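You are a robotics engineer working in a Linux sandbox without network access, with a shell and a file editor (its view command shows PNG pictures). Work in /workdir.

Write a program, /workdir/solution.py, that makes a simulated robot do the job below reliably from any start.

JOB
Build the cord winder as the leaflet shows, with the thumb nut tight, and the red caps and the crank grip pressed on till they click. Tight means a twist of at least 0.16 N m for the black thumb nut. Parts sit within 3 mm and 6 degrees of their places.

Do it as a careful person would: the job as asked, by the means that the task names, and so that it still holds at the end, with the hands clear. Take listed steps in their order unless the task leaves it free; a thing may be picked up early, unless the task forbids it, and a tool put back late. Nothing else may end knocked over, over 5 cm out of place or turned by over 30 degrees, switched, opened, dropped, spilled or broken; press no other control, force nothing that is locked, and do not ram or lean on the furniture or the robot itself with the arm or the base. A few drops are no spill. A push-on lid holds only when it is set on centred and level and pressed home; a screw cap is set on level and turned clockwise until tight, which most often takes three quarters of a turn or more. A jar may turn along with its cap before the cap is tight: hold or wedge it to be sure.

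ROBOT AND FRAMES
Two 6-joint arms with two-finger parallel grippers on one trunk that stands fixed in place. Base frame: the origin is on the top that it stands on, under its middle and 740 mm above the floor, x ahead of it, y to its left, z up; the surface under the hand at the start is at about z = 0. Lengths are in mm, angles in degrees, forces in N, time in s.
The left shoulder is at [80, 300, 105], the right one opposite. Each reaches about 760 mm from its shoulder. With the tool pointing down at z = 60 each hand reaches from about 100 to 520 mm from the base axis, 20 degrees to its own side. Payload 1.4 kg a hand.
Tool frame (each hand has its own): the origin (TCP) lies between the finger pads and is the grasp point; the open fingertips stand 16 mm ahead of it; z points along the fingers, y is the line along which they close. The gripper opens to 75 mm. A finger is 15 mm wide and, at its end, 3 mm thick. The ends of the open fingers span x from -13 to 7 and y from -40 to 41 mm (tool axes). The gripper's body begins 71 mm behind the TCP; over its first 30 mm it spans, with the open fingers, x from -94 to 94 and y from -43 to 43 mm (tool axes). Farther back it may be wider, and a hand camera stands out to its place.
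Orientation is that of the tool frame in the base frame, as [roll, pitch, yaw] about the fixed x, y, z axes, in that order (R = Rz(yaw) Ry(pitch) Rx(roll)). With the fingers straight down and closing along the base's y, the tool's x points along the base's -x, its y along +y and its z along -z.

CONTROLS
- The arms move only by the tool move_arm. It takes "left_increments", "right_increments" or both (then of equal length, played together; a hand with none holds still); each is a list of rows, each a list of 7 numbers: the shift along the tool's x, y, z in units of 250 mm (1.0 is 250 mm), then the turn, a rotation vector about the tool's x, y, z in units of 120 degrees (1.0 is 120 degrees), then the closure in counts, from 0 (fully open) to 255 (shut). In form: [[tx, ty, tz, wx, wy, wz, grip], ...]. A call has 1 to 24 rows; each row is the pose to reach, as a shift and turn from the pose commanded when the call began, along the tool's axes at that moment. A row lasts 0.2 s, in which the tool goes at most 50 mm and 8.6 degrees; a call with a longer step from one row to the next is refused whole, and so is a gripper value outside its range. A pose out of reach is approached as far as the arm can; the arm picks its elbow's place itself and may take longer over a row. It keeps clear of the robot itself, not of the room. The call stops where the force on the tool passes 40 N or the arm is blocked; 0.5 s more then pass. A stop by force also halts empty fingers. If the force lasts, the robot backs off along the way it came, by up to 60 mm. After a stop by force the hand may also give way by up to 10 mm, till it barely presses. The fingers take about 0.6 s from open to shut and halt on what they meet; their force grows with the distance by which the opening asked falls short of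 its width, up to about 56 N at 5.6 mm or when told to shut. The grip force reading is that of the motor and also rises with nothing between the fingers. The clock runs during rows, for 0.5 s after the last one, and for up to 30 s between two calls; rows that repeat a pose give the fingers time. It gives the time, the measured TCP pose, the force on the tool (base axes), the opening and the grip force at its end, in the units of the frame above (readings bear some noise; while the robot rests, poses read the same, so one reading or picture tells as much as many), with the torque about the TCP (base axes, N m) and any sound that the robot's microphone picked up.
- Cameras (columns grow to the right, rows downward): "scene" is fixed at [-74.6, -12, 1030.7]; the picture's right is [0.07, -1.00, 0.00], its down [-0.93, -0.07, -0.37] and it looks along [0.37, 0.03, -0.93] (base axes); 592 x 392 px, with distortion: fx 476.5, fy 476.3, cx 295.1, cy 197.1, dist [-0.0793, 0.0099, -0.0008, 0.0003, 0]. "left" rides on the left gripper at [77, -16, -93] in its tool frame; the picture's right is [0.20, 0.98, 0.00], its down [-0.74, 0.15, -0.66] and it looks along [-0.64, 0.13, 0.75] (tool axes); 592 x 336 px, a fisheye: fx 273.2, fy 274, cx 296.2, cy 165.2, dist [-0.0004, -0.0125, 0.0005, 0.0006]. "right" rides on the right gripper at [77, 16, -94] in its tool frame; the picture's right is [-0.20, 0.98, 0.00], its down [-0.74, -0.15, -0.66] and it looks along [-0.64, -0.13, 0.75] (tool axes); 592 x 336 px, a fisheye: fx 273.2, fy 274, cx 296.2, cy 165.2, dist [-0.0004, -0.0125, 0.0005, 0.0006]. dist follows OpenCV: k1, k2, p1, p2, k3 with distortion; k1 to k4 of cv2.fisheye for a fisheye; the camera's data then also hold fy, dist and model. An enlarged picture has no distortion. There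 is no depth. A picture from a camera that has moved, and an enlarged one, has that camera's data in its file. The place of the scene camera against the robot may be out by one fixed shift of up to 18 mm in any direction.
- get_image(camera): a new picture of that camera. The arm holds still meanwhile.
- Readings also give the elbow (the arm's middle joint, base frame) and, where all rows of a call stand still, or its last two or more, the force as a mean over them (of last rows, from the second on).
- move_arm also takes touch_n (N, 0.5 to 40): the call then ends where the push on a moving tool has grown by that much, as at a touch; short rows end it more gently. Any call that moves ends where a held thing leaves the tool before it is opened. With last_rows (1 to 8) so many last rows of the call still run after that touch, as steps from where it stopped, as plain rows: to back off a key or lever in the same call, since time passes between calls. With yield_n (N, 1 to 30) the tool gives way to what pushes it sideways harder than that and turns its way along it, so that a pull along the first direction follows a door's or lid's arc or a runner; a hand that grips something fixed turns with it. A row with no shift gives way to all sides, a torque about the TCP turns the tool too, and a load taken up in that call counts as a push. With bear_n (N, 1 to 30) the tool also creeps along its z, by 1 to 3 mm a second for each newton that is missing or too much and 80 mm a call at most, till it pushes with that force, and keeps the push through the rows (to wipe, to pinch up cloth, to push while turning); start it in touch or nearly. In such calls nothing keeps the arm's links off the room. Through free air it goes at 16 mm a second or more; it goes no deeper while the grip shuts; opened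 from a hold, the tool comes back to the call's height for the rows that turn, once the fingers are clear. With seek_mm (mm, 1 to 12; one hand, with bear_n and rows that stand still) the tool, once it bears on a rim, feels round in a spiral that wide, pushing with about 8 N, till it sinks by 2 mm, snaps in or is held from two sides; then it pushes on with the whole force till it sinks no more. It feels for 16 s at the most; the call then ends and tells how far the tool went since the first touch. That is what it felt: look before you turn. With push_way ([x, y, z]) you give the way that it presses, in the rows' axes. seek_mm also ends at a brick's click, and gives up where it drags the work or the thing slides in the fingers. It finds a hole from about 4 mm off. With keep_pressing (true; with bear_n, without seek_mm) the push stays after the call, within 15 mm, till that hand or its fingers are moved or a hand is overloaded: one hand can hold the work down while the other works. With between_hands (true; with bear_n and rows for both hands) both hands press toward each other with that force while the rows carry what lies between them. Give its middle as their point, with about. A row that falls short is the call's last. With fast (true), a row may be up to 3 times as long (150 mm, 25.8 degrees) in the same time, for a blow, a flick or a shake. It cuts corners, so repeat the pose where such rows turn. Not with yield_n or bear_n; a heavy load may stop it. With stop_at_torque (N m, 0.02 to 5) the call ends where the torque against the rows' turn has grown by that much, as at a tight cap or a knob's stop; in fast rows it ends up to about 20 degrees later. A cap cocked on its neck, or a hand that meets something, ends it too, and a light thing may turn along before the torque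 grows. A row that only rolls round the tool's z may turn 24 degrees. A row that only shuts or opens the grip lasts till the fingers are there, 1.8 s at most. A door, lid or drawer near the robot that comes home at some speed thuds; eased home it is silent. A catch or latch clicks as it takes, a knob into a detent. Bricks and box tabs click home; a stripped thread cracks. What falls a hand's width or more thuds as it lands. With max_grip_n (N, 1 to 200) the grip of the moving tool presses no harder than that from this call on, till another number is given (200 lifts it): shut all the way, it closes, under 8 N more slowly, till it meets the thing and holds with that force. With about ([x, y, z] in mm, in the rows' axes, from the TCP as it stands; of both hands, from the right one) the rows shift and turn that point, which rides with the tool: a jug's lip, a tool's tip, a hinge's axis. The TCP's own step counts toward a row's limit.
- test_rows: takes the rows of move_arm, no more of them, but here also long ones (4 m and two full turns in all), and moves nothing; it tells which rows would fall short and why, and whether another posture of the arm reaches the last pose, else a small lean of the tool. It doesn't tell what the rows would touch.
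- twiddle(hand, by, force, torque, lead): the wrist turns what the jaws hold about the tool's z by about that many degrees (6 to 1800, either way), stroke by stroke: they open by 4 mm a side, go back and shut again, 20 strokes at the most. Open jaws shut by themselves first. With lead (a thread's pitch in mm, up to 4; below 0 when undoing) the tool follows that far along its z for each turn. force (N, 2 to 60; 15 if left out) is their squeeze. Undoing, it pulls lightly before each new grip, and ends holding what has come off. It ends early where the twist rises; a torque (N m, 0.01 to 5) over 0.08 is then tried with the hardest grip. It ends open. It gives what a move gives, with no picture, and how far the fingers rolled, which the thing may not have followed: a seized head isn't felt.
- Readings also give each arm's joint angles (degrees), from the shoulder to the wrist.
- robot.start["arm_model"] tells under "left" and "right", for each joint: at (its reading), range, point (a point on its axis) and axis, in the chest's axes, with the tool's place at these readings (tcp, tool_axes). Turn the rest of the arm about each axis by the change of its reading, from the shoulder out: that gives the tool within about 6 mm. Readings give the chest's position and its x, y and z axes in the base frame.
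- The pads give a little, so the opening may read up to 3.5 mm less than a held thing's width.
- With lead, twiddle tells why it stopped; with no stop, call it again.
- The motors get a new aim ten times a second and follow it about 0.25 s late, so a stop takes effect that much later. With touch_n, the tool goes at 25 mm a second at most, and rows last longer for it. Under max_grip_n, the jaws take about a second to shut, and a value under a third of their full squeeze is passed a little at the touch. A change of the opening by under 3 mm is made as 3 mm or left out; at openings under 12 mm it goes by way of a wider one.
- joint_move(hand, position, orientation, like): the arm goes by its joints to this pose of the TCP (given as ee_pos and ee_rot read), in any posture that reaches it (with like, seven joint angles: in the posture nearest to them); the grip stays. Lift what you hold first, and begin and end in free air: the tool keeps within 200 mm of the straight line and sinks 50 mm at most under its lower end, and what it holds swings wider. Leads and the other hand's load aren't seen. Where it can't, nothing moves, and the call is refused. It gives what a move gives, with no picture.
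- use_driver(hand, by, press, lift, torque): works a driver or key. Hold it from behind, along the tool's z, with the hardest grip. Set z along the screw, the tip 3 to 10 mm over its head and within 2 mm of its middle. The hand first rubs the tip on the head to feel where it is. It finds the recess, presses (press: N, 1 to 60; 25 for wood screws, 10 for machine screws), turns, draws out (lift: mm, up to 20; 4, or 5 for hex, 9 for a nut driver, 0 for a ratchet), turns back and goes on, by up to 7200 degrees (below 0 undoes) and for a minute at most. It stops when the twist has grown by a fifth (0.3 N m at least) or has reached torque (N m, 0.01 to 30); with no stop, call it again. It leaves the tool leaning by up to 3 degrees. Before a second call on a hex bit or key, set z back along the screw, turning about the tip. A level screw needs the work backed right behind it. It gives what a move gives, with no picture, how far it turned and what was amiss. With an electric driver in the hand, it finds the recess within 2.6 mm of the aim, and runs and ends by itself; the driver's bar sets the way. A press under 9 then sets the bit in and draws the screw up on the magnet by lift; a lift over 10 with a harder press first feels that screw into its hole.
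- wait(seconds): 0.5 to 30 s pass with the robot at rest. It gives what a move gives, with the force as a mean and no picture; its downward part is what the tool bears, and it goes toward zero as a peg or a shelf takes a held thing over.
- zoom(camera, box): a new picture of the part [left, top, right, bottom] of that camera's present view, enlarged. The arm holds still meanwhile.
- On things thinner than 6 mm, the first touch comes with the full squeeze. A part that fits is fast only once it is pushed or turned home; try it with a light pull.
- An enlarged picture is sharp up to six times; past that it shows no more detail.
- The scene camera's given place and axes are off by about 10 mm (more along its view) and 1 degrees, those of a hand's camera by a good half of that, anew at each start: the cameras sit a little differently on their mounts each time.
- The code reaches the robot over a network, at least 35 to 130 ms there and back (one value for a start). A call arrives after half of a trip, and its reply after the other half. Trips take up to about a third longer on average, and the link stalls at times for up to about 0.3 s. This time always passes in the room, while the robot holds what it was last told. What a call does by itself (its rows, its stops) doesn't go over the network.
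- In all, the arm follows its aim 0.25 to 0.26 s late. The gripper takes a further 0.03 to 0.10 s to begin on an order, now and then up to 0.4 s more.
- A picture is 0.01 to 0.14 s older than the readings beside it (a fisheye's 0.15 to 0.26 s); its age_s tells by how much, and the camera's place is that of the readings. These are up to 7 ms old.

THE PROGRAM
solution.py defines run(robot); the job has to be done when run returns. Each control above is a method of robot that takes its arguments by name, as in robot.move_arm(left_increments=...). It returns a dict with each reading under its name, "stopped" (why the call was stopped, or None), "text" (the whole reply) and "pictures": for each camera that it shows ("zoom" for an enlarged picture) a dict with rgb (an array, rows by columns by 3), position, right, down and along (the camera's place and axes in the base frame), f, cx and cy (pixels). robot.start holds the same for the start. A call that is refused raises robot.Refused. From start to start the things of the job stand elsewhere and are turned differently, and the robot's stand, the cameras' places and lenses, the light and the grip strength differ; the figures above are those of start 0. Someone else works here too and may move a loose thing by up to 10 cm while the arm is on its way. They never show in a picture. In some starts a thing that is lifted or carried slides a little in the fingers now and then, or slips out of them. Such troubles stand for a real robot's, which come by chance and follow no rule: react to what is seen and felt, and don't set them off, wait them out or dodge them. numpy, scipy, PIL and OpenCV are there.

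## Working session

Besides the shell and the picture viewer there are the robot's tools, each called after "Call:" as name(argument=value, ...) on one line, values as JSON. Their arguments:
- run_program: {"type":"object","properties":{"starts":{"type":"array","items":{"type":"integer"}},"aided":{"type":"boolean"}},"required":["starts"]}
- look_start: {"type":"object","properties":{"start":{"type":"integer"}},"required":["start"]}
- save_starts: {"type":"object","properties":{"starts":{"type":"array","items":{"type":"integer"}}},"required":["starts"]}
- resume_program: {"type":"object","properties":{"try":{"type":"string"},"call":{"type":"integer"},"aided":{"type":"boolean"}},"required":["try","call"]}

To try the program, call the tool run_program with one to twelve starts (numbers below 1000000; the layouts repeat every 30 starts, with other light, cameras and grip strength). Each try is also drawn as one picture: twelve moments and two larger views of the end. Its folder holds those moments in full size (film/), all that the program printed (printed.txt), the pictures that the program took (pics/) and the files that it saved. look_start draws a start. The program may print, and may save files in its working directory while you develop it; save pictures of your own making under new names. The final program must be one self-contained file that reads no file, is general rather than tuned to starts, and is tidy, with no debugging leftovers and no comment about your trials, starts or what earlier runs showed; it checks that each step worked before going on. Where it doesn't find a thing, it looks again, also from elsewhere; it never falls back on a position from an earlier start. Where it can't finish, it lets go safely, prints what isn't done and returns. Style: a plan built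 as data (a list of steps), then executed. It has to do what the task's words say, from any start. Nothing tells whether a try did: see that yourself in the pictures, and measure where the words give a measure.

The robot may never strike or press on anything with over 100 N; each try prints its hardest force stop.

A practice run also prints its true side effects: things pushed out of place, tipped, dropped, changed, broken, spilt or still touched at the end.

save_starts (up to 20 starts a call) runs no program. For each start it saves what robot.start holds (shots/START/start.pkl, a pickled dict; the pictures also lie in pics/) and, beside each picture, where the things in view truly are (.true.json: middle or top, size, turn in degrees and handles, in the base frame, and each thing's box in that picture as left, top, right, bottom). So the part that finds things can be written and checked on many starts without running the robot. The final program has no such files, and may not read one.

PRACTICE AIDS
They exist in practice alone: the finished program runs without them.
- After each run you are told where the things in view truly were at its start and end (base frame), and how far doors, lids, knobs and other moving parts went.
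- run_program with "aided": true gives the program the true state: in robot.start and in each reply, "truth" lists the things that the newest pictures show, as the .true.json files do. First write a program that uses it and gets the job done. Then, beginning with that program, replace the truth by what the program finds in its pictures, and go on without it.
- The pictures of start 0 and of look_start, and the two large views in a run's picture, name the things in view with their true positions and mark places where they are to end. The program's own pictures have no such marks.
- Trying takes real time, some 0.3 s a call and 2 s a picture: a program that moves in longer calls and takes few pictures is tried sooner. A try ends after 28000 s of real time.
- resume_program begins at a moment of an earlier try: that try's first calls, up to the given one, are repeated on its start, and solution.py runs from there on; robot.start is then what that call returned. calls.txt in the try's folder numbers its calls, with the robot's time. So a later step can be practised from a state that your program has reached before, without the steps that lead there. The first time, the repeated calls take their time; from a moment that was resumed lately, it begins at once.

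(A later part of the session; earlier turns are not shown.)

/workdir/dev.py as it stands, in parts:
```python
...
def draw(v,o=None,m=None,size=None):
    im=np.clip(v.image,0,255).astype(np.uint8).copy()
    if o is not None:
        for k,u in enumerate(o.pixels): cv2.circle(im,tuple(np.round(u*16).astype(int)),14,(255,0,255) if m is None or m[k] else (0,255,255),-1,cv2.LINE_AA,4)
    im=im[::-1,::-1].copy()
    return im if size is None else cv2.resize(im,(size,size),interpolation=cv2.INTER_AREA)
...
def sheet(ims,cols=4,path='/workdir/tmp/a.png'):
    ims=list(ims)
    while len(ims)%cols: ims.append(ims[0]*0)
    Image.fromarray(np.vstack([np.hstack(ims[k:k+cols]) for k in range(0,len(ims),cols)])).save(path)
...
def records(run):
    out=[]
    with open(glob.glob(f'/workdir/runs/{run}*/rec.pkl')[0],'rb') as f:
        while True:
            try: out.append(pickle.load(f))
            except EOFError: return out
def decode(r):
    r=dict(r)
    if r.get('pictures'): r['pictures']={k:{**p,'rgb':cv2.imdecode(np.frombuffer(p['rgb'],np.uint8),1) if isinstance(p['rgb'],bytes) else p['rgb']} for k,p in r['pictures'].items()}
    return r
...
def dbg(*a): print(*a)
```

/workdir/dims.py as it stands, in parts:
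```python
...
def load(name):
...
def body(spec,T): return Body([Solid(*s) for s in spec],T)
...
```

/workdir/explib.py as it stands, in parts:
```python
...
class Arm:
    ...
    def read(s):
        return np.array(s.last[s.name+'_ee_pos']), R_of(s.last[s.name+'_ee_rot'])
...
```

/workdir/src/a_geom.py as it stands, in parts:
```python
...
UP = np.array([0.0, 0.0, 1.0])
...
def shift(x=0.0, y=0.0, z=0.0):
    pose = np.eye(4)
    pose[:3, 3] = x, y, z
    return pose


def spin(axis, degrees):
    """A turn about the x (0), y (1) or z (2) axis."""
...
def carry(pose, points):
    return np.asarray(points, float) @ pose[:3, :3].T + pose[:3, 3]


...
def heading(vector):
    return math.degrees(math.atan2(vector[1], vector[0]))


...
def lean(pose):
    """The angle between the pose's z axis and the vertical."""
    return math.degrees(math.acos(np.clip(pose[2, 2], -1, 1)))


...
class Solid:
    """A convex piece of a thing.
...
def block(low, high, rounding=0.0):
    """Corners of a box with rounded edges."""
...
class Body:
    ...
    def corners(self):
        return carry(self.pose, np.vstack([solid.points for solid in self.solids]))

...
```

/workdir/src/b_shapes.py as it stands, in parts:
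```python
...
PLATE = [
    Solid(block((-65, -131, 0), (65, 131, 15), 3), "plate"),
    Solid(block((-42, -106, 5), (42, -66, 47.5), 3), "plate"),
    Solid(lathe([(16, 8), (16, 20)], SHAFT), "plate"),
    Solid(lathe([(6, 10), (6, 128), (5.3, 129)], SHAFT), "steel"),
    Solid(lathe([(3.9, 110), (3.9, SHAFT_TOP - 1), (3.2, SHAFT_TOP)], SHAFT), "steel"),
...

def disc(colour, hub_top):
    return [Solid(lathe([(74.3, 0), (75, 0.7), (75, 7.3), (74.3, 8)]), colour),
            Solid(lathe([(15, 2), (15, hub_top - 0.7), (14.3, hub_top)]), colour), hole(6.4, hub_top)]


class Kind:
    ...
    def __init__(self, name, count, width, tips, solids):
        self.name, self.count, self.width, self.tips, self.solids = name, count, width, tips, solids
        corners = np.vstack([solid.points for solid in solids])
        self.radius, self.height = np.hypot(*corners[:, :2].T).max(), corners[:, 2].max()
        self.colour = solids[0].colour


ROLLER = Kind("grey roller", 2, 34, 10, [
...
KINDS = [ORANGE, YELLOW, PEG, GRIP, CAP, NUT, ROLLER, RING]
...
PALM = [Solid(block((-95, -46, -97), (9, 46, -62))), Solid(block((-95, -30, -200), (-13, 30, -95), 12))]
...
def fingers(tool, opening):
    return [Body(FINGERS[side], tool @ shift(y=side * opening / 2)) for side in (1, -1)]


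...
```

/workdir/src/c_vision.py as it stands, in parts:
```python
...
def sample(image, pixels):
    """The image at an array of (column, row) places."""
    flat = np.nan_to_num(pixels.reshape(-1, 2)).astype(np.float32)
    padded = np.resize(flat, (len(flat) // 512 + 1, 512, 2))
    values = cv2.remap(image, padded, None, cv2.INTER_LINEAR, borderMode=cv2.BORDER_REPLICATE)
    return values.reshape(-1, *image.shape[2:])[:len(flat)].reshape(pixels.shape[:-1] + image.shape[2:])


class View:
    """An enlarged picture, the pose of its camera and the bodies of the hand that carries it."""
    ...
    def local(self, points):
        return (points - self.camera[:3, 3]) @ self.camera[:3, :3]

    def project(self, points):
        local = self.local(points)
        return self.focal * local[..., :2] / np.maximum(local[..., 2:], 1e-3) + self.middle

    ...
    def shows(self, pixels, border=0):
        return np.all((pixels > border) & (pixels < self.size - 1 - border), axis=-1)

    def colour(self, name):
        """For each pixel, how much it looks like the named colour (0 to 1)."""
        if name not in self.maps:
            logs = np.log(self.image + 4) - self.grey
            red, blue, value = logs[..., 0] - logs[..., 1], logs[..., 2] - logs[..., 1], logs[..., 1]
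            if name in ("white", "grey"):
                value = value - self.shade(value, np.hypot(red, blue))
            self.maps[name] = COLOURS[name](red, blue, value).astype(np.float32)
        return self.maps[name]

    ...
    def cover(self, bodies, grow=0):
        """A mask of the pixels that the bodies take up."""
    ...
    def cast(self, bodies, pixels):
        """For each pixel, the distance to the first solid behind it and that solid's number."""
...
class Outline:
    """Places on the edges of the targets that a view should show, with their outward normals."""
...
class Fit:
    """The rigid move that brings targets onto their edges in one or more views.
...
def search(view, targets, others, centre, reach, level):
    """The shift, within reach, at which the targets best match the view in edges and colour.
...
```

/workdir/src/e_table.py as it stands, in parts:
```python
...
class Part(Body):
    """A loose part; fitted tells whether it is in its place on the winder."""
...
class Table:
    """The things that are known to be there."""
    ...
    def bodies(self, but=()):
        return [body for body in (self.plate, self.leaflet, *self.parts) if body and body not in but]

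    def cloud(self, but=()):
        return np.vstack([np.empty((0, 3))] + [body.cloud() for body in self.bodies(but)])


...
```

```bash
cd /workdir && cat > t3.py <<'E'
exec(open('dev.py').read())
ims=[]
for s in (0,2,5):
    R=records(f'011_start{s}')
    z=[decode(r[2])['pictures']['zoom'] for r in R if r[0]=='zoom']
    print([(p['rgb'].shape,round(p['f'])) for p in z], z[0].keys())
    for p in z[:3]:
        im=np.zeros((592,592,3),np.uint8); h,w=p['rgb'].shape[:2]; im[:h,:w]=p['rgb']; ims.append(im)
sheet(ims,3)
E
python3 t3.py; cat runs/011_start0/out.txt
```

```text
[((393, 592, 3), 549), ((393, 592, 3), 836), ((393, 592, 3), 830), ((393, 592, 3), 1690)] dict_keys(['position', 'right', 'down', 'along', 'f', 'cx', 'cy', 'age_s', 'rgb'])
[((393, 592, 3), 483), ((393, 592, 3), 739), ((393, 592, 3), 733), ((393, 592, 3), 1499)] dict_keys(['position', 'right', 'down', 'along', 'f', 'cx', 'cy', 'age_s', 'rgb'])
[((393, 592, 3), 560), ((393, 592, 3), 851), ((393, 592, 3), 846), ((393, 592, 3), 1721)] dict_keys(['position', 'right', 'down', 'along', 'f', 'cx', 'cy', 'age_s', 'rgb'])
[1 3] [-44.72 -13.28 105.38  77.9   90.53  -0.41]
[2 5] [-44.9  -12.89 104.85  78.04  90.42   0.1 ]
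[7 5] real time 4.694066524505615
```

View /workdir/tmp/a.png

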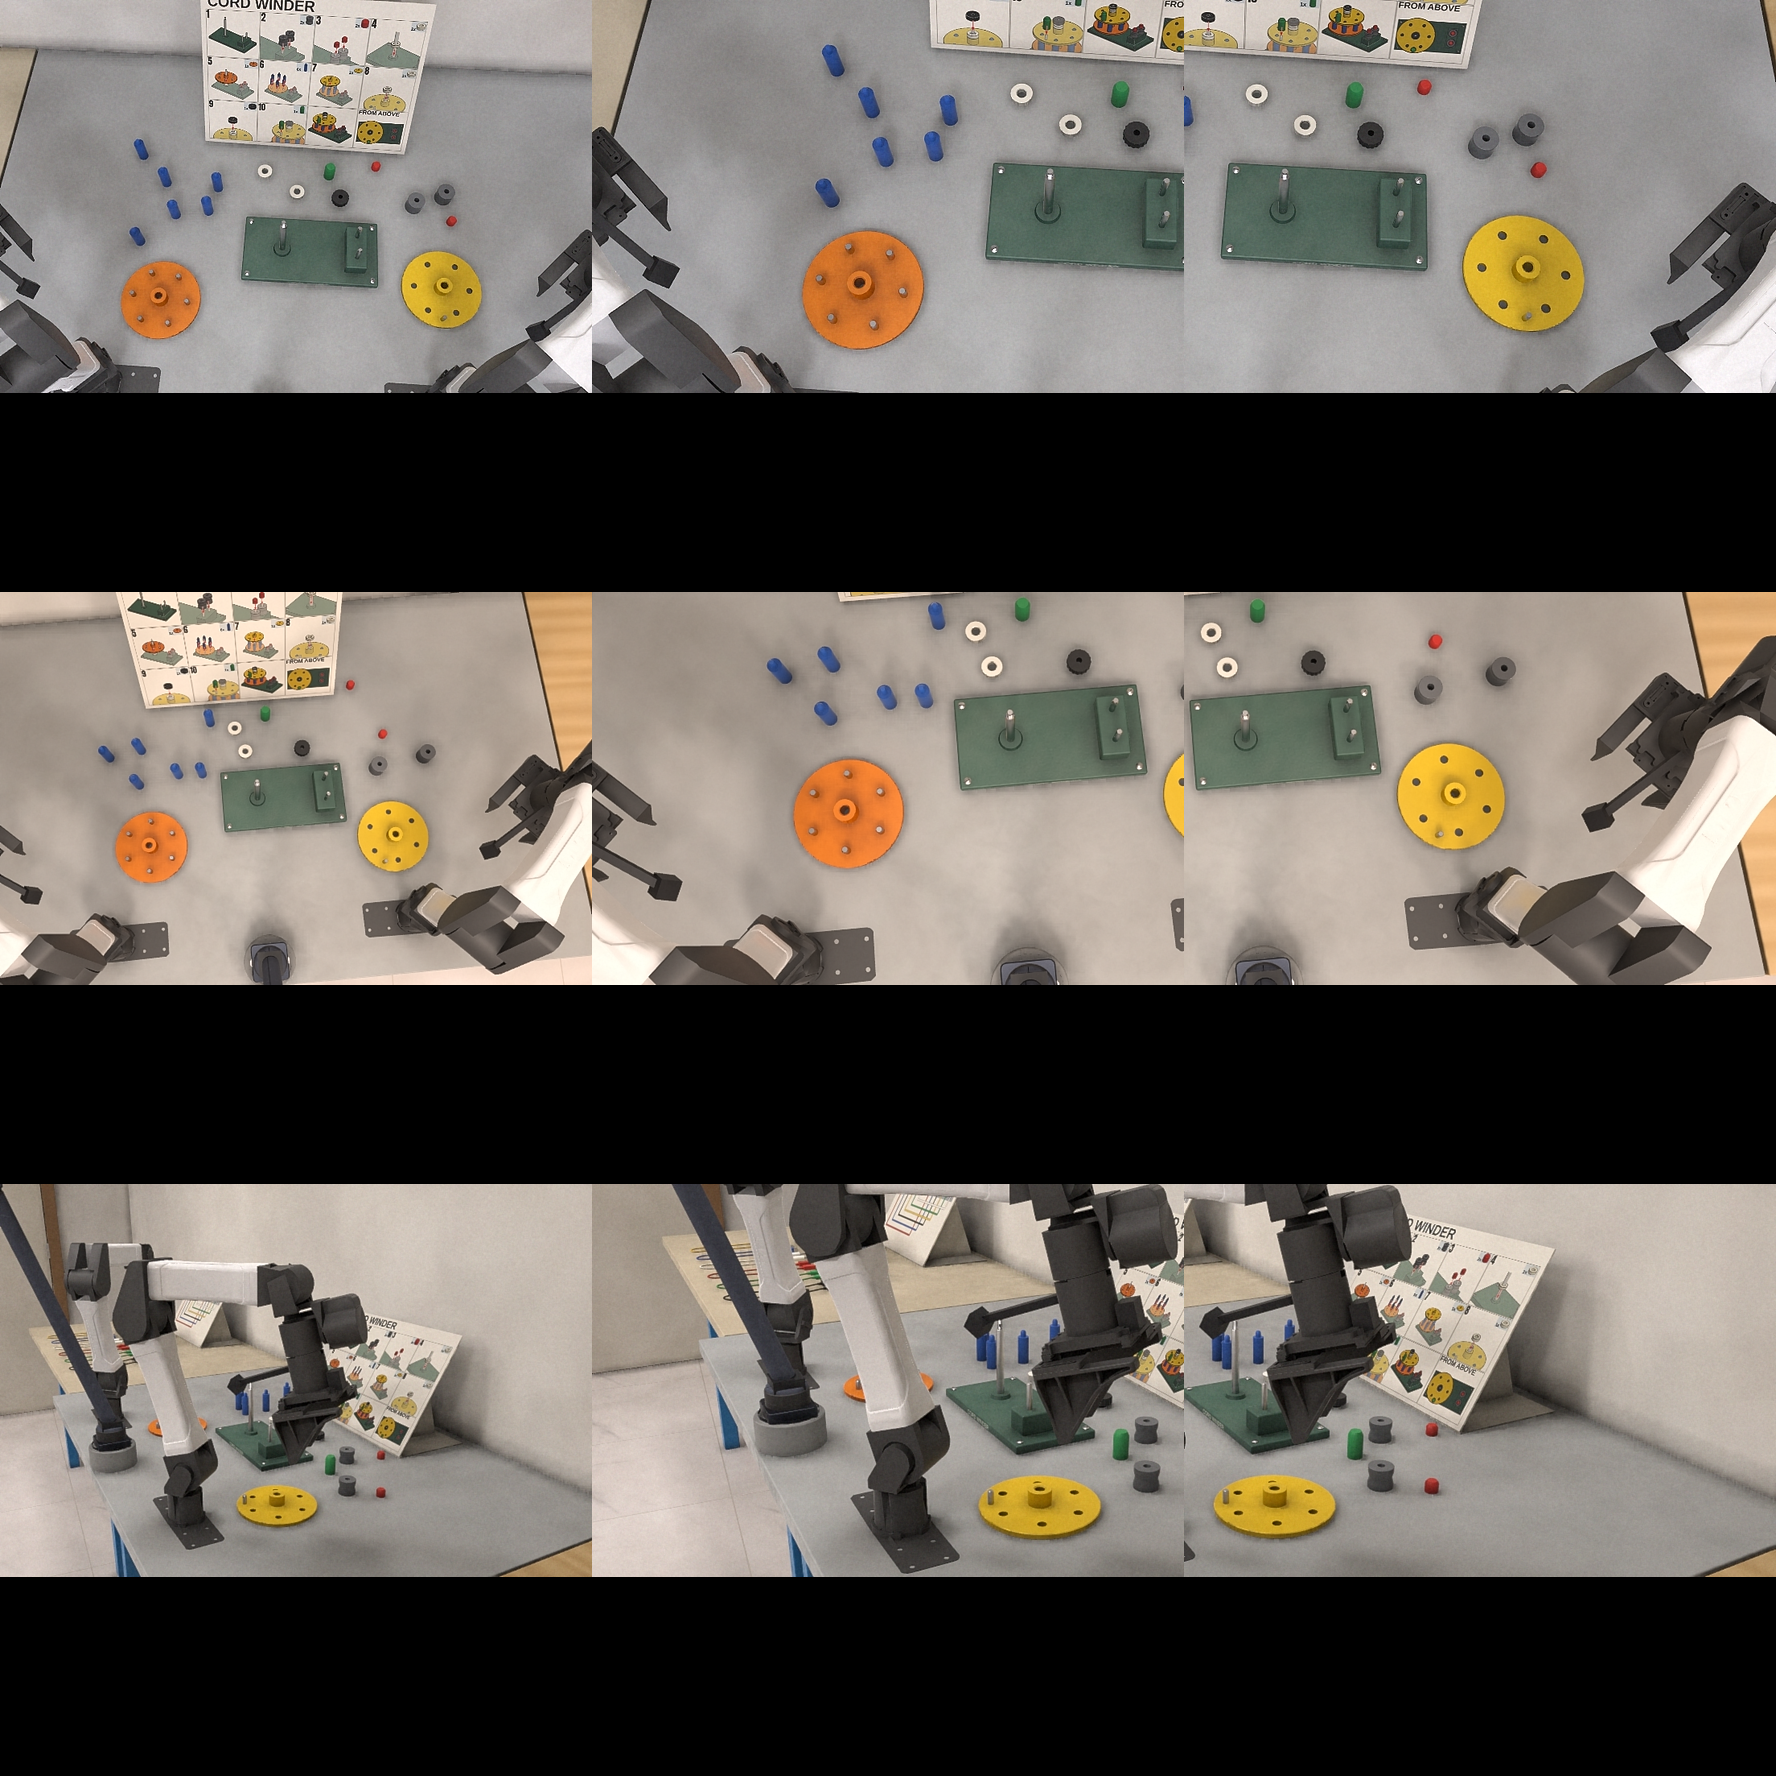

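```bash
cd /workdir && cat >> dev.py <<'E'
def loadviews(s,D=[]):
    if not D: D.append(pickle.load(open('/workdir/tmp/views.pkl','rb')))
    return [View(pic,cam,fingers(tool,0)+[Body(PALM,tool)],grey) for n,q,pic,cam,tool,grey in D[0][s]['views']]
E
cat > t4.py <<'E'
exec(open('dev.py').read())
V=loadviews(5)
sheet([V[k].image.astype(np.uint8)[::-1,::-1] for k in (0,7,18,14)],2)
E
python3 t4.py
```

```text
(no output)
```

View /workdir/tmp/a.png

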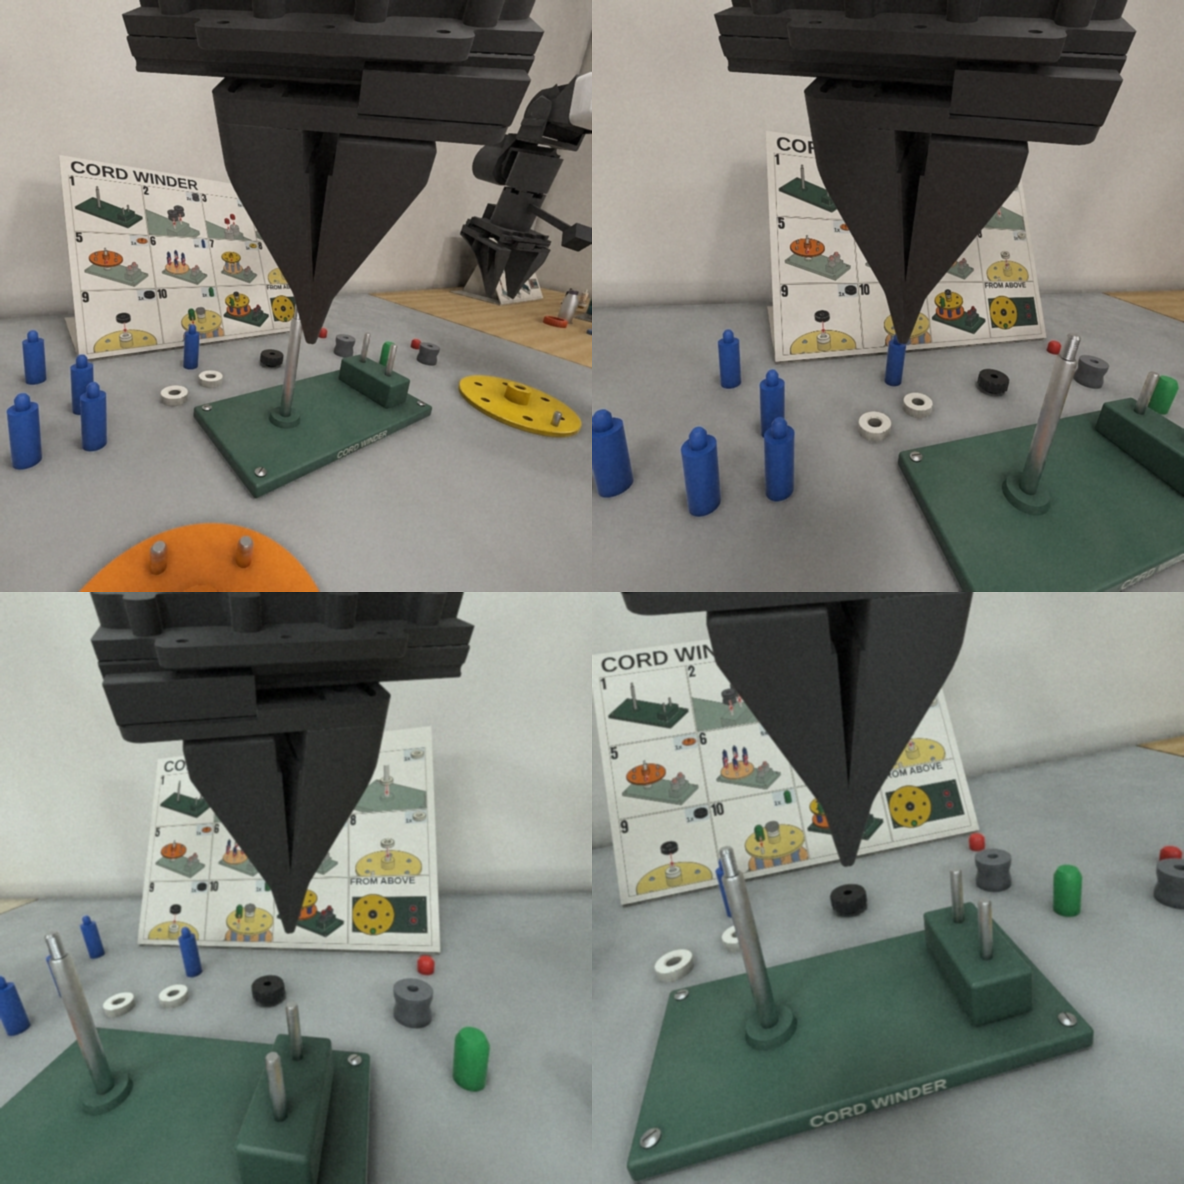

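```bash
cd /workdir && cat > t4.py <<'E'
exec(open('dev.py').read())
V=loadviews(5)
obs=[(0,'TL',60,156),(0,'BL',81,358),(7,'TL',174,131),(7,'BL',184,361),(7,'BR',453,336),(18,'TL',157,165),(18,'TR',431,135),(18,'BL',138,351),(18,'BR',440,359),(14,'BL',30,312),(14,'BR',386,236)]
def f(p):
    x,y,yaw,le,w,h,z=p; P=shift(x,y,z)@spin(2,yaw)@spin(1,le)
    C=dict(TL=(0,w/2,h),TR=(0,-w/2,h),BL=(0,w/2,0),BR=(0,-w/2,0))
    return np.ravel([V[k].project(carry(P,C[c]))-(591-u,591-v) for k,c,u,v in obs])
r=least_squares(f,[230,50,0,25,400,300,2]); print(r.x,r.fun)
E
python3 t4.py
```

```text
[249.2    1.63  -0.04  29.59 424.64 301.26   5.06] [ 1.85  1.71  2.38 -0.6  -1.01 -0.06 -1.15  1.32 -1.23  0.19  0.42 -2.62  1.3   0.51  0.43 -0.41  0.95  0.36 -2.82  0.02 -1.68 -0.17]
```

```bash
cd /workdir && cat > t4.py <<'E'
exec(open('dev.py').read())
LEAF=[Solid(carry(shift(z=3)@spin(1,30),block((0,-212,0),(3,212,301))),'white')]
ims=[]
for s in range(10):
    V=loadviews(s); P=shift(248)
    for k in (7,18): ims.append(draw(V[k],Outline(V[k],[Body(LEAF,P)],V[k].hand),size=350))
sheet(ims,5)
E
python3 t4.py
```

```text
(no output)
```

View /workdir/tmp/a.png

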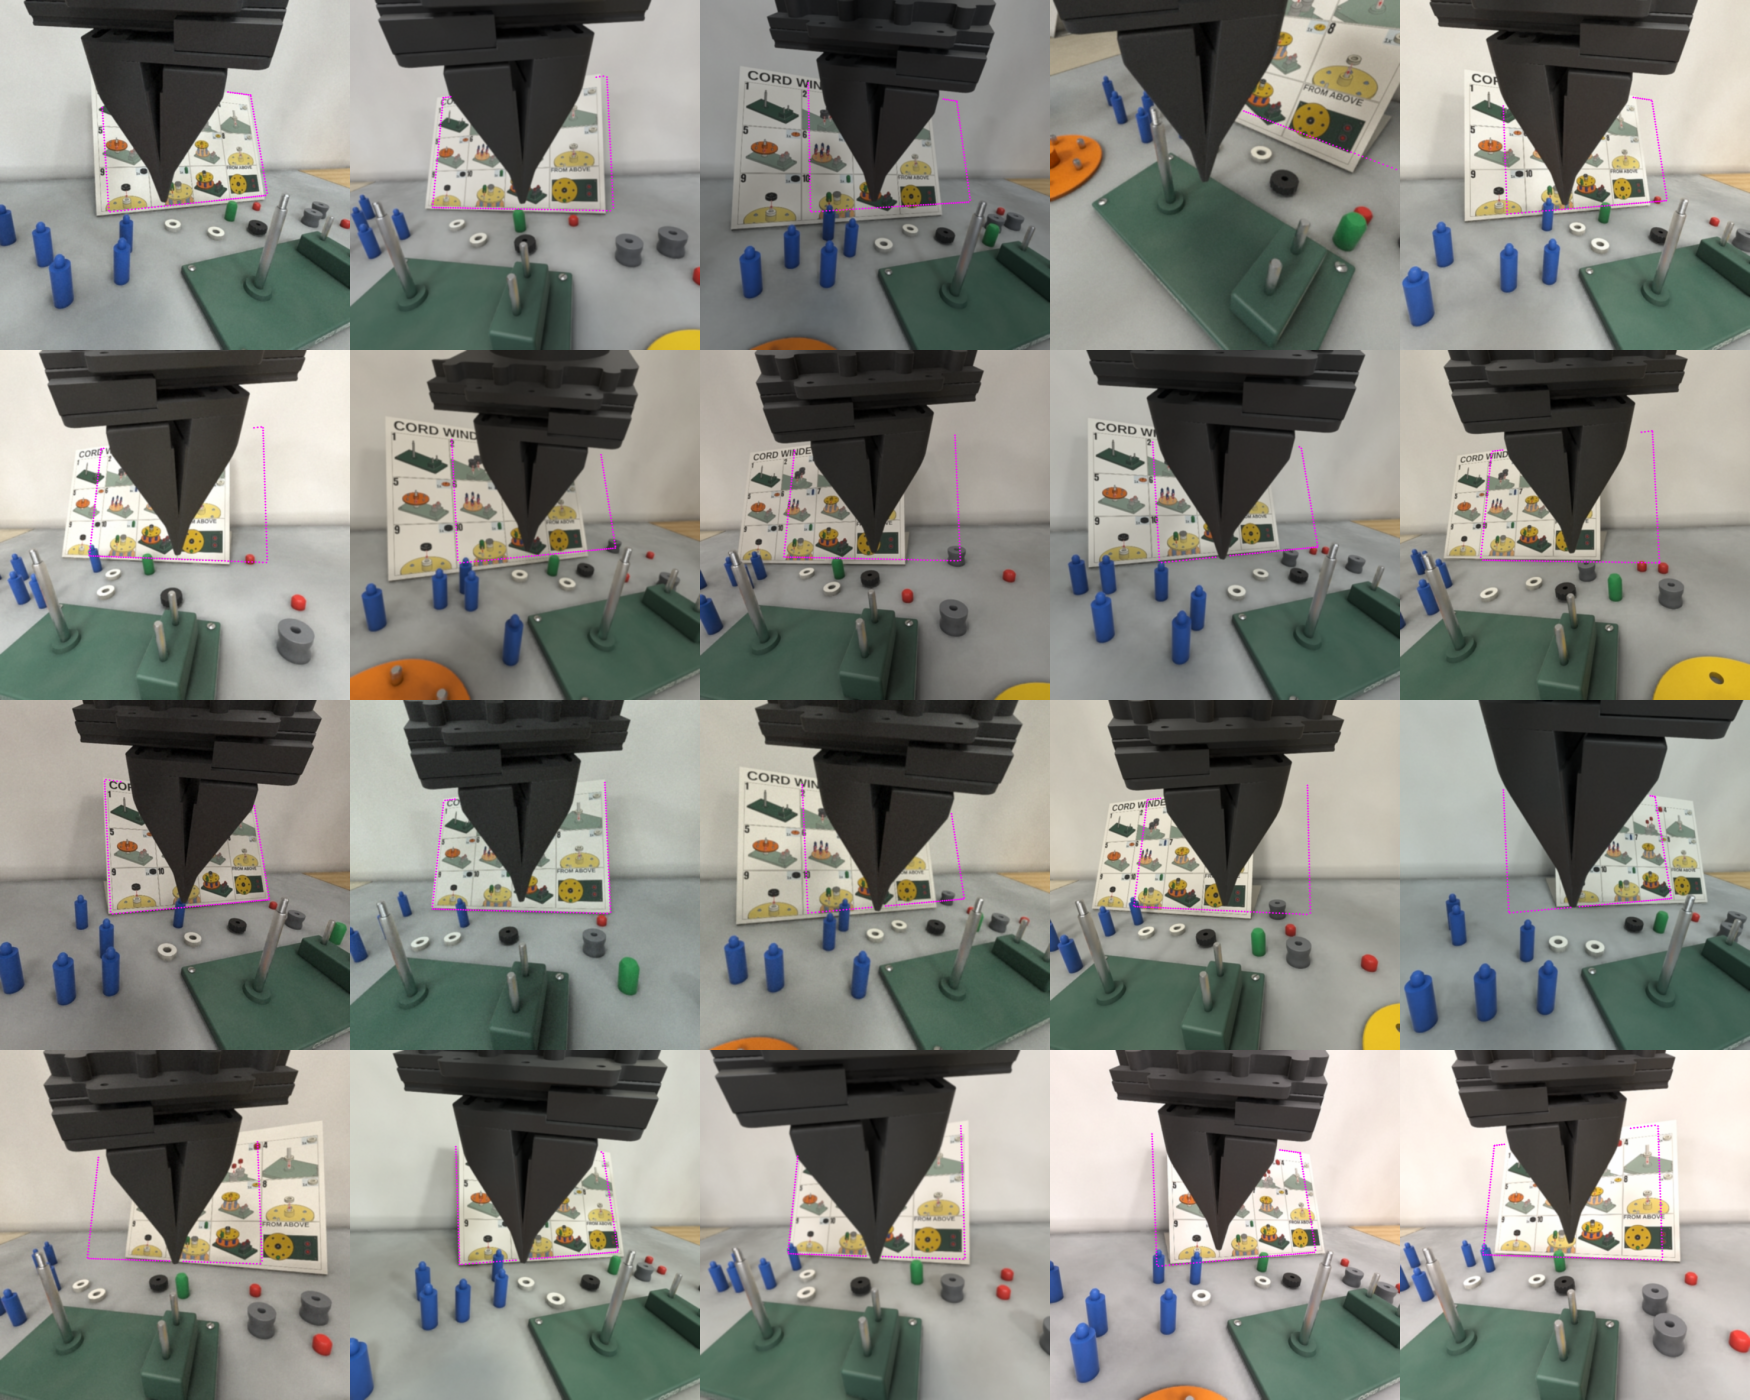

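```bash
cd /workdir && python3 - <<'E'
import re
p='src/b_shapes.py'; s=open(p).read()
s=s.replace('''

def disc(colour''','''LEAFLET_WIDTH, LEAFLET_LEAN = 424.0, shift(z=3) @ spin(1, 30)
LEAFLET = [Solid(carry(LEAFLET_LEAN, block((-2, -215, -3), (2, 215, 303))))]


def disc(colour''')
s=s.replace('''        self.colour = solids[0].colour
''','''        self.colour = solids[0].colour
        self.marks = np.array([solid.centre for solid in solids if np.hypot(*solid.centre[:2]) > 5])
''')
open(p,'w').write(s)
E
cat > src/f_survey.py <<'E'


# ------------------------------------------------------------------ finding the leaflet and the parts

def find_leaflet(views, table):
    """The leaflet, from the places where its white margin is brighter than what lies around it."""
    half = LEAFLET_WIDTH / 2
    edge = np.array([(0, y, 0) for y in np.linspace(4 - half, half - 4, 14)]
                    + [(0, side * half, z) for side in (1, -1) for z in range(8, 80, 12)])
    outward = np.where(edge[:, 2:] > 0, np.sign(edge) * [0, 1, 0], -UP)
    probes = carry(LEAFLET_LEAN, edge + outward * np.array([-4, 5, 16])[:, None, None])
    maps = [(view, np.log(view.image[..., 1] + 4), 1.0 - view.cover(view.hand + [table.plate], 3)) for view in views]

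    def best_of(xs, ys, yaws):
        places = np.array([(x, y, yaw) for x in xs for y in ys for yaw in yaws])
        turned = {yaw: carry(spin(2, yaw), probes) for yaw in yaws}
        points = np.array([turned[yaw] + (x, y, 0) for x, y, yaw in places], np.float32)
        total, seen = 0.0, 1.0
        for view, brightness, free in maps:
            pixels = view.project(points)
            level = sample(brightness, pixels)
            weight = (sample(free, pixels) * view.shows(pixels)).min(1)
            total += weight * np.clip((level[:, 0] - level[:, 1:].max(1)) / 0.15, -0.3, 1)
            seen += weight
        scores = (total / seen).mean(1)
        return scores.max(), places[scores.argmax()]

    _, (x, y, yaw) = best_of(range(160, 340, 6), range(-220, 221, 8), range(-9, 10, 3))
    score, (x, y, yaw) = best_of(x + np.arange(-8, 9, 2), y + np.arange(-12, 13, 3), yaw + np.arange(-2, 3))
    dbg('leaflet', score, x, y, yaw)
    return Body(LEAFLET, shift(x, y) @ spin(2, yaw)) if score > 0.25 else None


def turned_to_marks(view, kind, pose):
    """The pose, turned about its axis so that studs, holes and pin lie where the colour has gaps."""
    if not len(kind.marks):
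        return pose
    poses = [pose @ spin(2, yaw) for yaw in range(0, 360, 2)]
    pixels = view.project(np.array([carry(pose, kind.marks) for pose in poses]))
    colour = cv2.GaussianBlur(view.colour(kind.colour), (0, 0), 2 * view.scale(pose[:3, 3]))
    return poses[np.argmin(np.where(view.shows(pixels), sample(colour, pixels), 0.9).sum(1))]


def likeness(view, part, others):
    """How fully the part's colour fills its place in the view without spilling over its outline."""
    own, band = view.cover([part]), max(2, round(3 * view.scale(part.middle)))
    free = view.cover(others, 2) == 0
    inside, outside = free & (own > 0), free & (view.cover([part], band) > view.cover([part], 1))
    colour = view.colour(part.kind.colour)
    return colour[inside].sum() / (inside.sum() + 20) - colour[outside].sum() / (outside.sum() + 20)


def fit_resting(view, part, others, reach):
    """The part where it rests according to the view, within reach of where it was thought to be."""
    others = view.near(part, others + view.hand, reach)
    pose = search(view, [part], others, part.middle, reach, True) @ part.pose
    part = Part(part.kind, turned_to_marks(view, part.kind, pose))
    turn = 0.01 if lean(part.pose) < 45 and not len(part.kind.marks) else 8
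    windows = np.maximum(view.scale(part.middle) * np.array([3, 2, 1.2]), 3)
    fit = Fit([(view, [part], others)], part.middle, [5, 5, 0.3, 0.01, 0.01, turn], windows, (4, 3, 2.5, 2))
    part = Part(part.kind, fit.move @ part.pose)
    part.merit = fit.quality + likeness(view, part, others)
    return part


TABLE_CELLS = np.stack(np.meshgrid(np.arange(-240.0, 330, 3), np.arange(-450.0, 540, 3), [0.0]), -1)[:, :, 0]
FAIR_MERIT = 1.0


def find_parts(views, kind, known, count):
    """Up to count parts of the kind that the views show beside the known bodies."""
    cells = TABLE_CELLS + UP * kind.solids[0].centre[2]
    pixels = [view.project(cells) for view in views]
    weights = [view.shows(at) * view.scale(cells) for view, at in zip(views, pixels)]
    colours = [sample(view.colour(kind.colour), at) for view, at in zip(views, pixels)]

    def mask(bodies):
        for view, at, weight in zip(views, pixels, weights):
            weight *= 1 - sample(view.cover(bodies or view.hand, 4), at)

    mask(None)
    mask(known)
    found, untried, size = [], np.ones(cells.shape[:2]), (int(kind.radius / 2), int(kind.radius / 2))
    for _ in range(count + 4):
        votes = sum(weight * colour for weight, colour in zip(weights, colours)) / (sum(weights) + 0.2)
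        votes = cv2.blur(votes, size) * untried
        cell = np.unravel_index(votes.argmax(), votes.shape)
        if votes[cell] < 0.25 or len(found) == count:
            break
        guess = Part(kind, shift(*cells[cell][:2]))
        best = sorted(views, key=lambda view: -view.clarity(guess, known + found))[:3]
        part = max((fit_resting(view, guess, known + found, 25) for view in best), key=lambda part: part.merit)
        dbg(kind.name, round(votes[cell], 2), cells[cell], part.pose[:2, 3], round(part.merit, 2))
        untried *= np.linalg.norm(cells - cells[cell], axis=2) > kind.radius
        if part.merit > FAIR_MERIT:
            found.append(part)
            mask([part])
    return found
E
python3 - <<'E'
p='/workdir/src/c_vision.py'; s=open(p).read()
s=s.replace('''    def colour(self, name):''','''    def scale(self, points):
        """Pixels to a millimetre at these points; none behind the camera."""
        depth = self.local(points)[..., 2]
        return self.focal / np.maximum(depth, 20) * (depth > 20)

    def near(self, body, others, reach=10.0):
        """Those of the others that may lie before or behind the body, or within reach of that."""
        def box(corners, margin):
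            pixels = self.project(corners)
            return pixels.min(0) - margin, pixels.max(0) + margin

        low, high = box(body.corners(), reach * self.scale(body.pose[:3, 3]))
        boxes = [box(other.corners(), 0) for other in others]
        return [other for other, (first, last) in zip(others, boxes) if np.all((first < high) & (last > low))]

    def clarity(self, body, others):
        """How well the view shows the body: its scale, lessened by what is hidden or out of the picture."""
        points = body.cloud()
        points = points[::len(points) // 60 + 1]
        pixels = self.project(points)
        if not self.shows(pixels).any():
            return 0.0
        reach = self.cast(self.near(body, others + self.hand), pixels)[0]
        seen = self.shows(pixels, 4) & (reach > np.linalg.norm(points - self.camera[:3, 3], axis=1) - 3)
        return self.scale(points).mean() * seen.mean() ** 4

    def colour(self, name):''')
open(p,'w').write(s)
E
cat > t5.py <<'E'
exec(open('dev.py').read())
def truth(s):
    return [(t['name'],np.array(t['centre'][:2]),t['yaw']) for t in json.load(open(f'shots/{s}/pics/000_scene.true.json'))['things']]
verbose=len(sys.argv)>1
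if not verbose: dbg=lambda *a:None
for s in ([int(a) for a in sys.argv[1:]] or range(10)):
    V=loadviews(s); T=Table(); T.plate=Body(PLATE,np.eye(4)); t0=time.time()
    T.leaflet=find_leaflet(V,T); t1=time.time()
    for kind in KINDS: T.parts+=find_parts(V,kind,T.bodies(),kind.count)
    t2=time.time(); tr=truth(s)
    A=[];B=[]
    for p in T.parts:
        c=[t for t in tr if t[0]==p.kind.name]
        if not c: continue
        t=min(c,key=lambda t:np.linalg.norm(t[1]-p.pose[:2,3]-(338,-60)))
        if np.linalg.norm(t[1]-p.pose[:2,3]-(338,-60))<35: A.append(p.pose[:2,3]);B.append(t[1])
    A=np.array(A);B=np.array(B); r=least_squares(lambda x:(A@spin(2,x[2])[:2,:2].T+x[:2]-B).ravel(),[338,-60,0],loss='soft_l1')
    e=np.linalg.norm(r.fun.reshape(-1,2),axis=1)
    print(s,len(T.parts),len(A),'t %.1f %.1f'%(t1-t0,t2-t1),T.leaflet.pose[:2,3],r.x,'err',e.max().round(1),e.mean().round(1),'merit',np.sort([p.merit for p in T.parts])[:3],'yaw',[(round(heading(p.pose[:2,0])),t[2]+90) for p,t in zip(T.parts[:2],tr)])
    if verbose:
        sheet([draw(v,Outline(v,T.parts+[Body([Solid(LEAFLET[0].points,'white')],T.leaflet.pose)],v.hand+[T.plate]),size=400) for v in V[7:11]+V[-4:]],4)
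E
python3 t5.py
```

```text
0 16 16 t 1.3 3.8 [238.  20.] [333.28 -60.49  -0.12] err 7.8 4.0 merit [1.06 1.21 1.48] yaw [(55, -5.0), (-1, -2.0)]
1 14 14 t 1.3 4.4 [208. 127.] [333.45 -59.71  -0.4 ] err 5.2 3.3 merit [1.47 1.48 1.55] yaw [(-152, -31.0), (-28, -28.0)]
2 16 16 t 1.4 4.4 [232.  73.] [331.95 -60.9    0.12] err 7.4 2.9 merit [1.12 1.13 1.38] yaw [(86, -34.0), (-26, -27.0)]
3 16 16 t 1.3 4.4 [216. 113.] [332.48 -60.83   0.2 ] err 6.9 3.3 merit [1.11 1.13 1.37] yaw [(-161, 19.0), (-14, -14.0)]
4 16 16 t 1.3 4.4 [256. 124.] [331.87 -60.74   0.18] err 4.7 2.6 merit [1.18 1.28 1.53] yaw [(53, -7.0), (-19, -18.0)]
5 16 16 t 1.3 4.3 [246.   1.] [332.1 -60.4  -0.1] err 5.3 3.1 merit [1.21 1.21 1.42] yaw [(96, -28.0), (-25, -25.0)]
6 16 16 t 1.3 4.3 [224. 121.] [332.54 -60.63   0.13] err 4.0 2.6 merit [1.07 1.07 1.44] yaw [(18, 18.0), (-171, 8.0)]
7 16 16 t 1.3 4.2 [ 234. -103.] [332.4  -61.09   0.15] err 6.5 2.8 merit [1.19 1.2  1.48] yaw [(91, -29.0), (33, 33.0)]
8 14 14 t 1.4 4.5 [236.  -1.] [332.38 -61.61  -0.19] err 8.3 4.3 merit [1.44 1.48 1.48] yaw [(162, -18.0), (-24, -24.0)]
9 16 16 t 1.4 4.4 [246. -28.] [332.82 -60.92  -0.  ] err 5.8 3.0 merit [1.2  1.21 1.44] yaw [(67, 7.0), (-5, -6.0)]
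```

```bash
cd /workdir && sed -i 's|r=least_squares(lambda x:(A@spin(2,x\[2\])\[:2,:2\].T+x\[:2\]-B).ravel(),\[338,-60,0\]|r=least_squares(lambda x:((1+x[3]/100)*A@spin(2,x[2])[:2,:2].T+x[:2]-B).ravel(),[338,-60,0,0]|' t5.py && python3 t5.py 1 8 6 | cut -c1-200
```

```text
leaflet 0.7468998919536403 208 127 0
orange disc 0.88 [-69. 261.   4.] [-73.85 255.84] 1.6
yellow disc 0.93 [ -36. -300.    4.] [ -39.15 -298.  ] 1.72
blue peg 0.96 [108. 243.  25.] [109.08 243.86] 1.71
blue peg 0.93 [117. 159.  25.] [121.62 157.9 ] 1.75
blue peg 0.93 [ 75. 285.  25.] [ 72.66 285.81] 1.64
blue peg 0.93 [102. 363.  25.] [ 97.62 361.45] 1.57
blue peg 0.92 [ 66. 198.  25.] [ 70.6  200.77] 1.66
blue peg 0.9 [159. 186.  25.] [159.43 187.59] 1.47
green crank grip 0.9 [  93. -114.   20.] [  93.83 -112.61] 1.56
red cap 0.95 [ 135. -114.    8.] [ 132.81 -117.1 ] 1.59
red cap 0.8 [ 201. -267.    8.] [ 191.97 -265.97] 1.48
black thumb nut 0.97 [117. -27.  12.] [120.06 -27.57] 1.55
grey roller 0.98 [ 132.  -168.     7.5] [ 136.88 -169.99] 1.72
grey roller 0.97 [ 132.  -228.     7.5] [ 136.34 -234.32] 1.77
white ring 0.87 [-198.  111.    5.] [-210.76  122.43] 0.03
white ring 0.87 [-207.  126.    5.] [-196.32   97.67] 0.05
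white ring 0.87 [-216.  141.    5.] [-219.93  134.4 ] 0.03
white ring 0.87 [-240.  165.    5.] [-247.69  228.59] 0.08
white ring 0.87 [-225.  156.    5.] [-233.36  196.55] 0.02
white ring 0.86 [-192.  129.    5.] [-188.7    99.42] 0.06
1 14 14 t 1.5 4.7 [208. 127.] [334.48 -59.53  -0.39  -1.02] err 5.0 2.2 merit [1.47 1.48 1.55] yaw [(-152, -31.0), (-28, -28.0)]
leaflet 0.8004564696272476 236 -1 -3
orange disc 0.83 [-102.  270.    4.] [-115.21  270.14] 1.57
yellow disc 0.91 [ -90. -282.    4.] [ -98.9  -281.15] 1.81
blue peg 0.95 [156. 267.  25.] [151.31 269.54] 1.55
blue peg 0.95 [102. 216.  25.] [102.21 217.8 ] 1.72
blue peg 0.94 [117. 159.  25.] [120.95 158.08] 1.68
blue peg 0.94 [ 99. 258.  25.] [ 96.35 258.03] 1.68
blue peg 0.94 [ 27. 312.  25.] [ 30.81 316.97] 1.64
blue peg 0.93 [183. 144.  25.] [186.82 147.46] 1.65
green crank grip 0.89 [ 165. -120.   20.] [ 161.75 -116.65] 1.54
red cap 0.94 [ 141. -246.    8.] [ 140.6  -250.25] 1.48
red cap 0.91 [ 192. -267.    8.] [ 186.44 -258.92] 1.44
black thumb nut 0.94 [126. -24.  12.] [125.88 -22.76] 1.48
grey roller 0.96 [ 129.  -171.     7.5] [ 134.56 -174.67] 1.75
grey roller 0.95 [  51.  -273.     7.5] [  58.94 -281.17] 1.73
white ring 0.83 [-225.  282.    5.] [-225.28  302.42] 0.52
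white ring 0.82 [-222.  297.    5.] [-225.28  302.44] 0.56
white ring 0.82 [-210.  285.    5.] [-225.28  302.56] 0.56
white ring 0.82 [-207.  300.    5.] [-225.28  302.57] 0.52
white ring 0.79 [-222.  267.    5.] [-225.28  302.38] 0.56
white ring 0.75 [-207.  270.    5.] [-225.26  302.51] 0.56
8 14 14 t 1.4 4.6 [236.  -1.] [333.82 -60.32  -0.14  -1.21] err 7.9 3.4 merit [1.44 1.48 1.48] yaw [(162, -18.0), (-24, -24.0)]
leaflet 0.8258484760307675 224 121 -2
orange disc 0.87 [-57. 297.   4.] [-59.34 298.61] 1.67
yellow disc 0.95 [ -18. -297.    4.] [ -23.73 -295.82] 1.71
blue peg 0.97 [ 78. 264.  25.] [ 79.97 264.65] 1.72
blue peg 0.96 [ 39. 168.  25.] [ 44.16 167.09] 1.74
blue peg 0.95 [135. 189.  25.] [138.27 188.44] 1.68
blue peg 0.94 [ 69. 393.  25.] [ 69.02 394.25] 1.59
blue peg 0.94 [102. 306.  25.] [104.55 308.11] 1.72
blue peg 0.84 [177. 153.  25.] [181.42 155.18] 1.71
green crank grip 0.93 [ 120. -117.   20.] [ 121.33 -118.45] 1.59
red cap 0.97 [ 111. -264.    8.] [ 109.44 -267.3 ] 1.57
red cap 0.93 [ 180. -165.    8.] [ 178.69 -169.11] 1.52
black thumb nut 0.98 [132. -21.  12.] [134.33 -24.22] 1.44
grey roller 0.98 [ 243.  -141.     7.5] [ 241.2 -145.7] 1.68
grey roller 0.97 [ 111.  -174.     7.5] [ 110.5  -177.14] 1.74
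white ring 0.65 [150. 105.   5.] [142.2  103.88] 1.07
white ring 0.62 [168.  45.   5.] [158.85  46.22] 1.07
6 16 16 t 1.3 4.5 [224. 121.] [333.95 -59.89   0.14  -1.08] err 3.3 1.2 merit [1.07 1.07 1.44] yaw [(18, 18.0), (-171, 8.0)]
```

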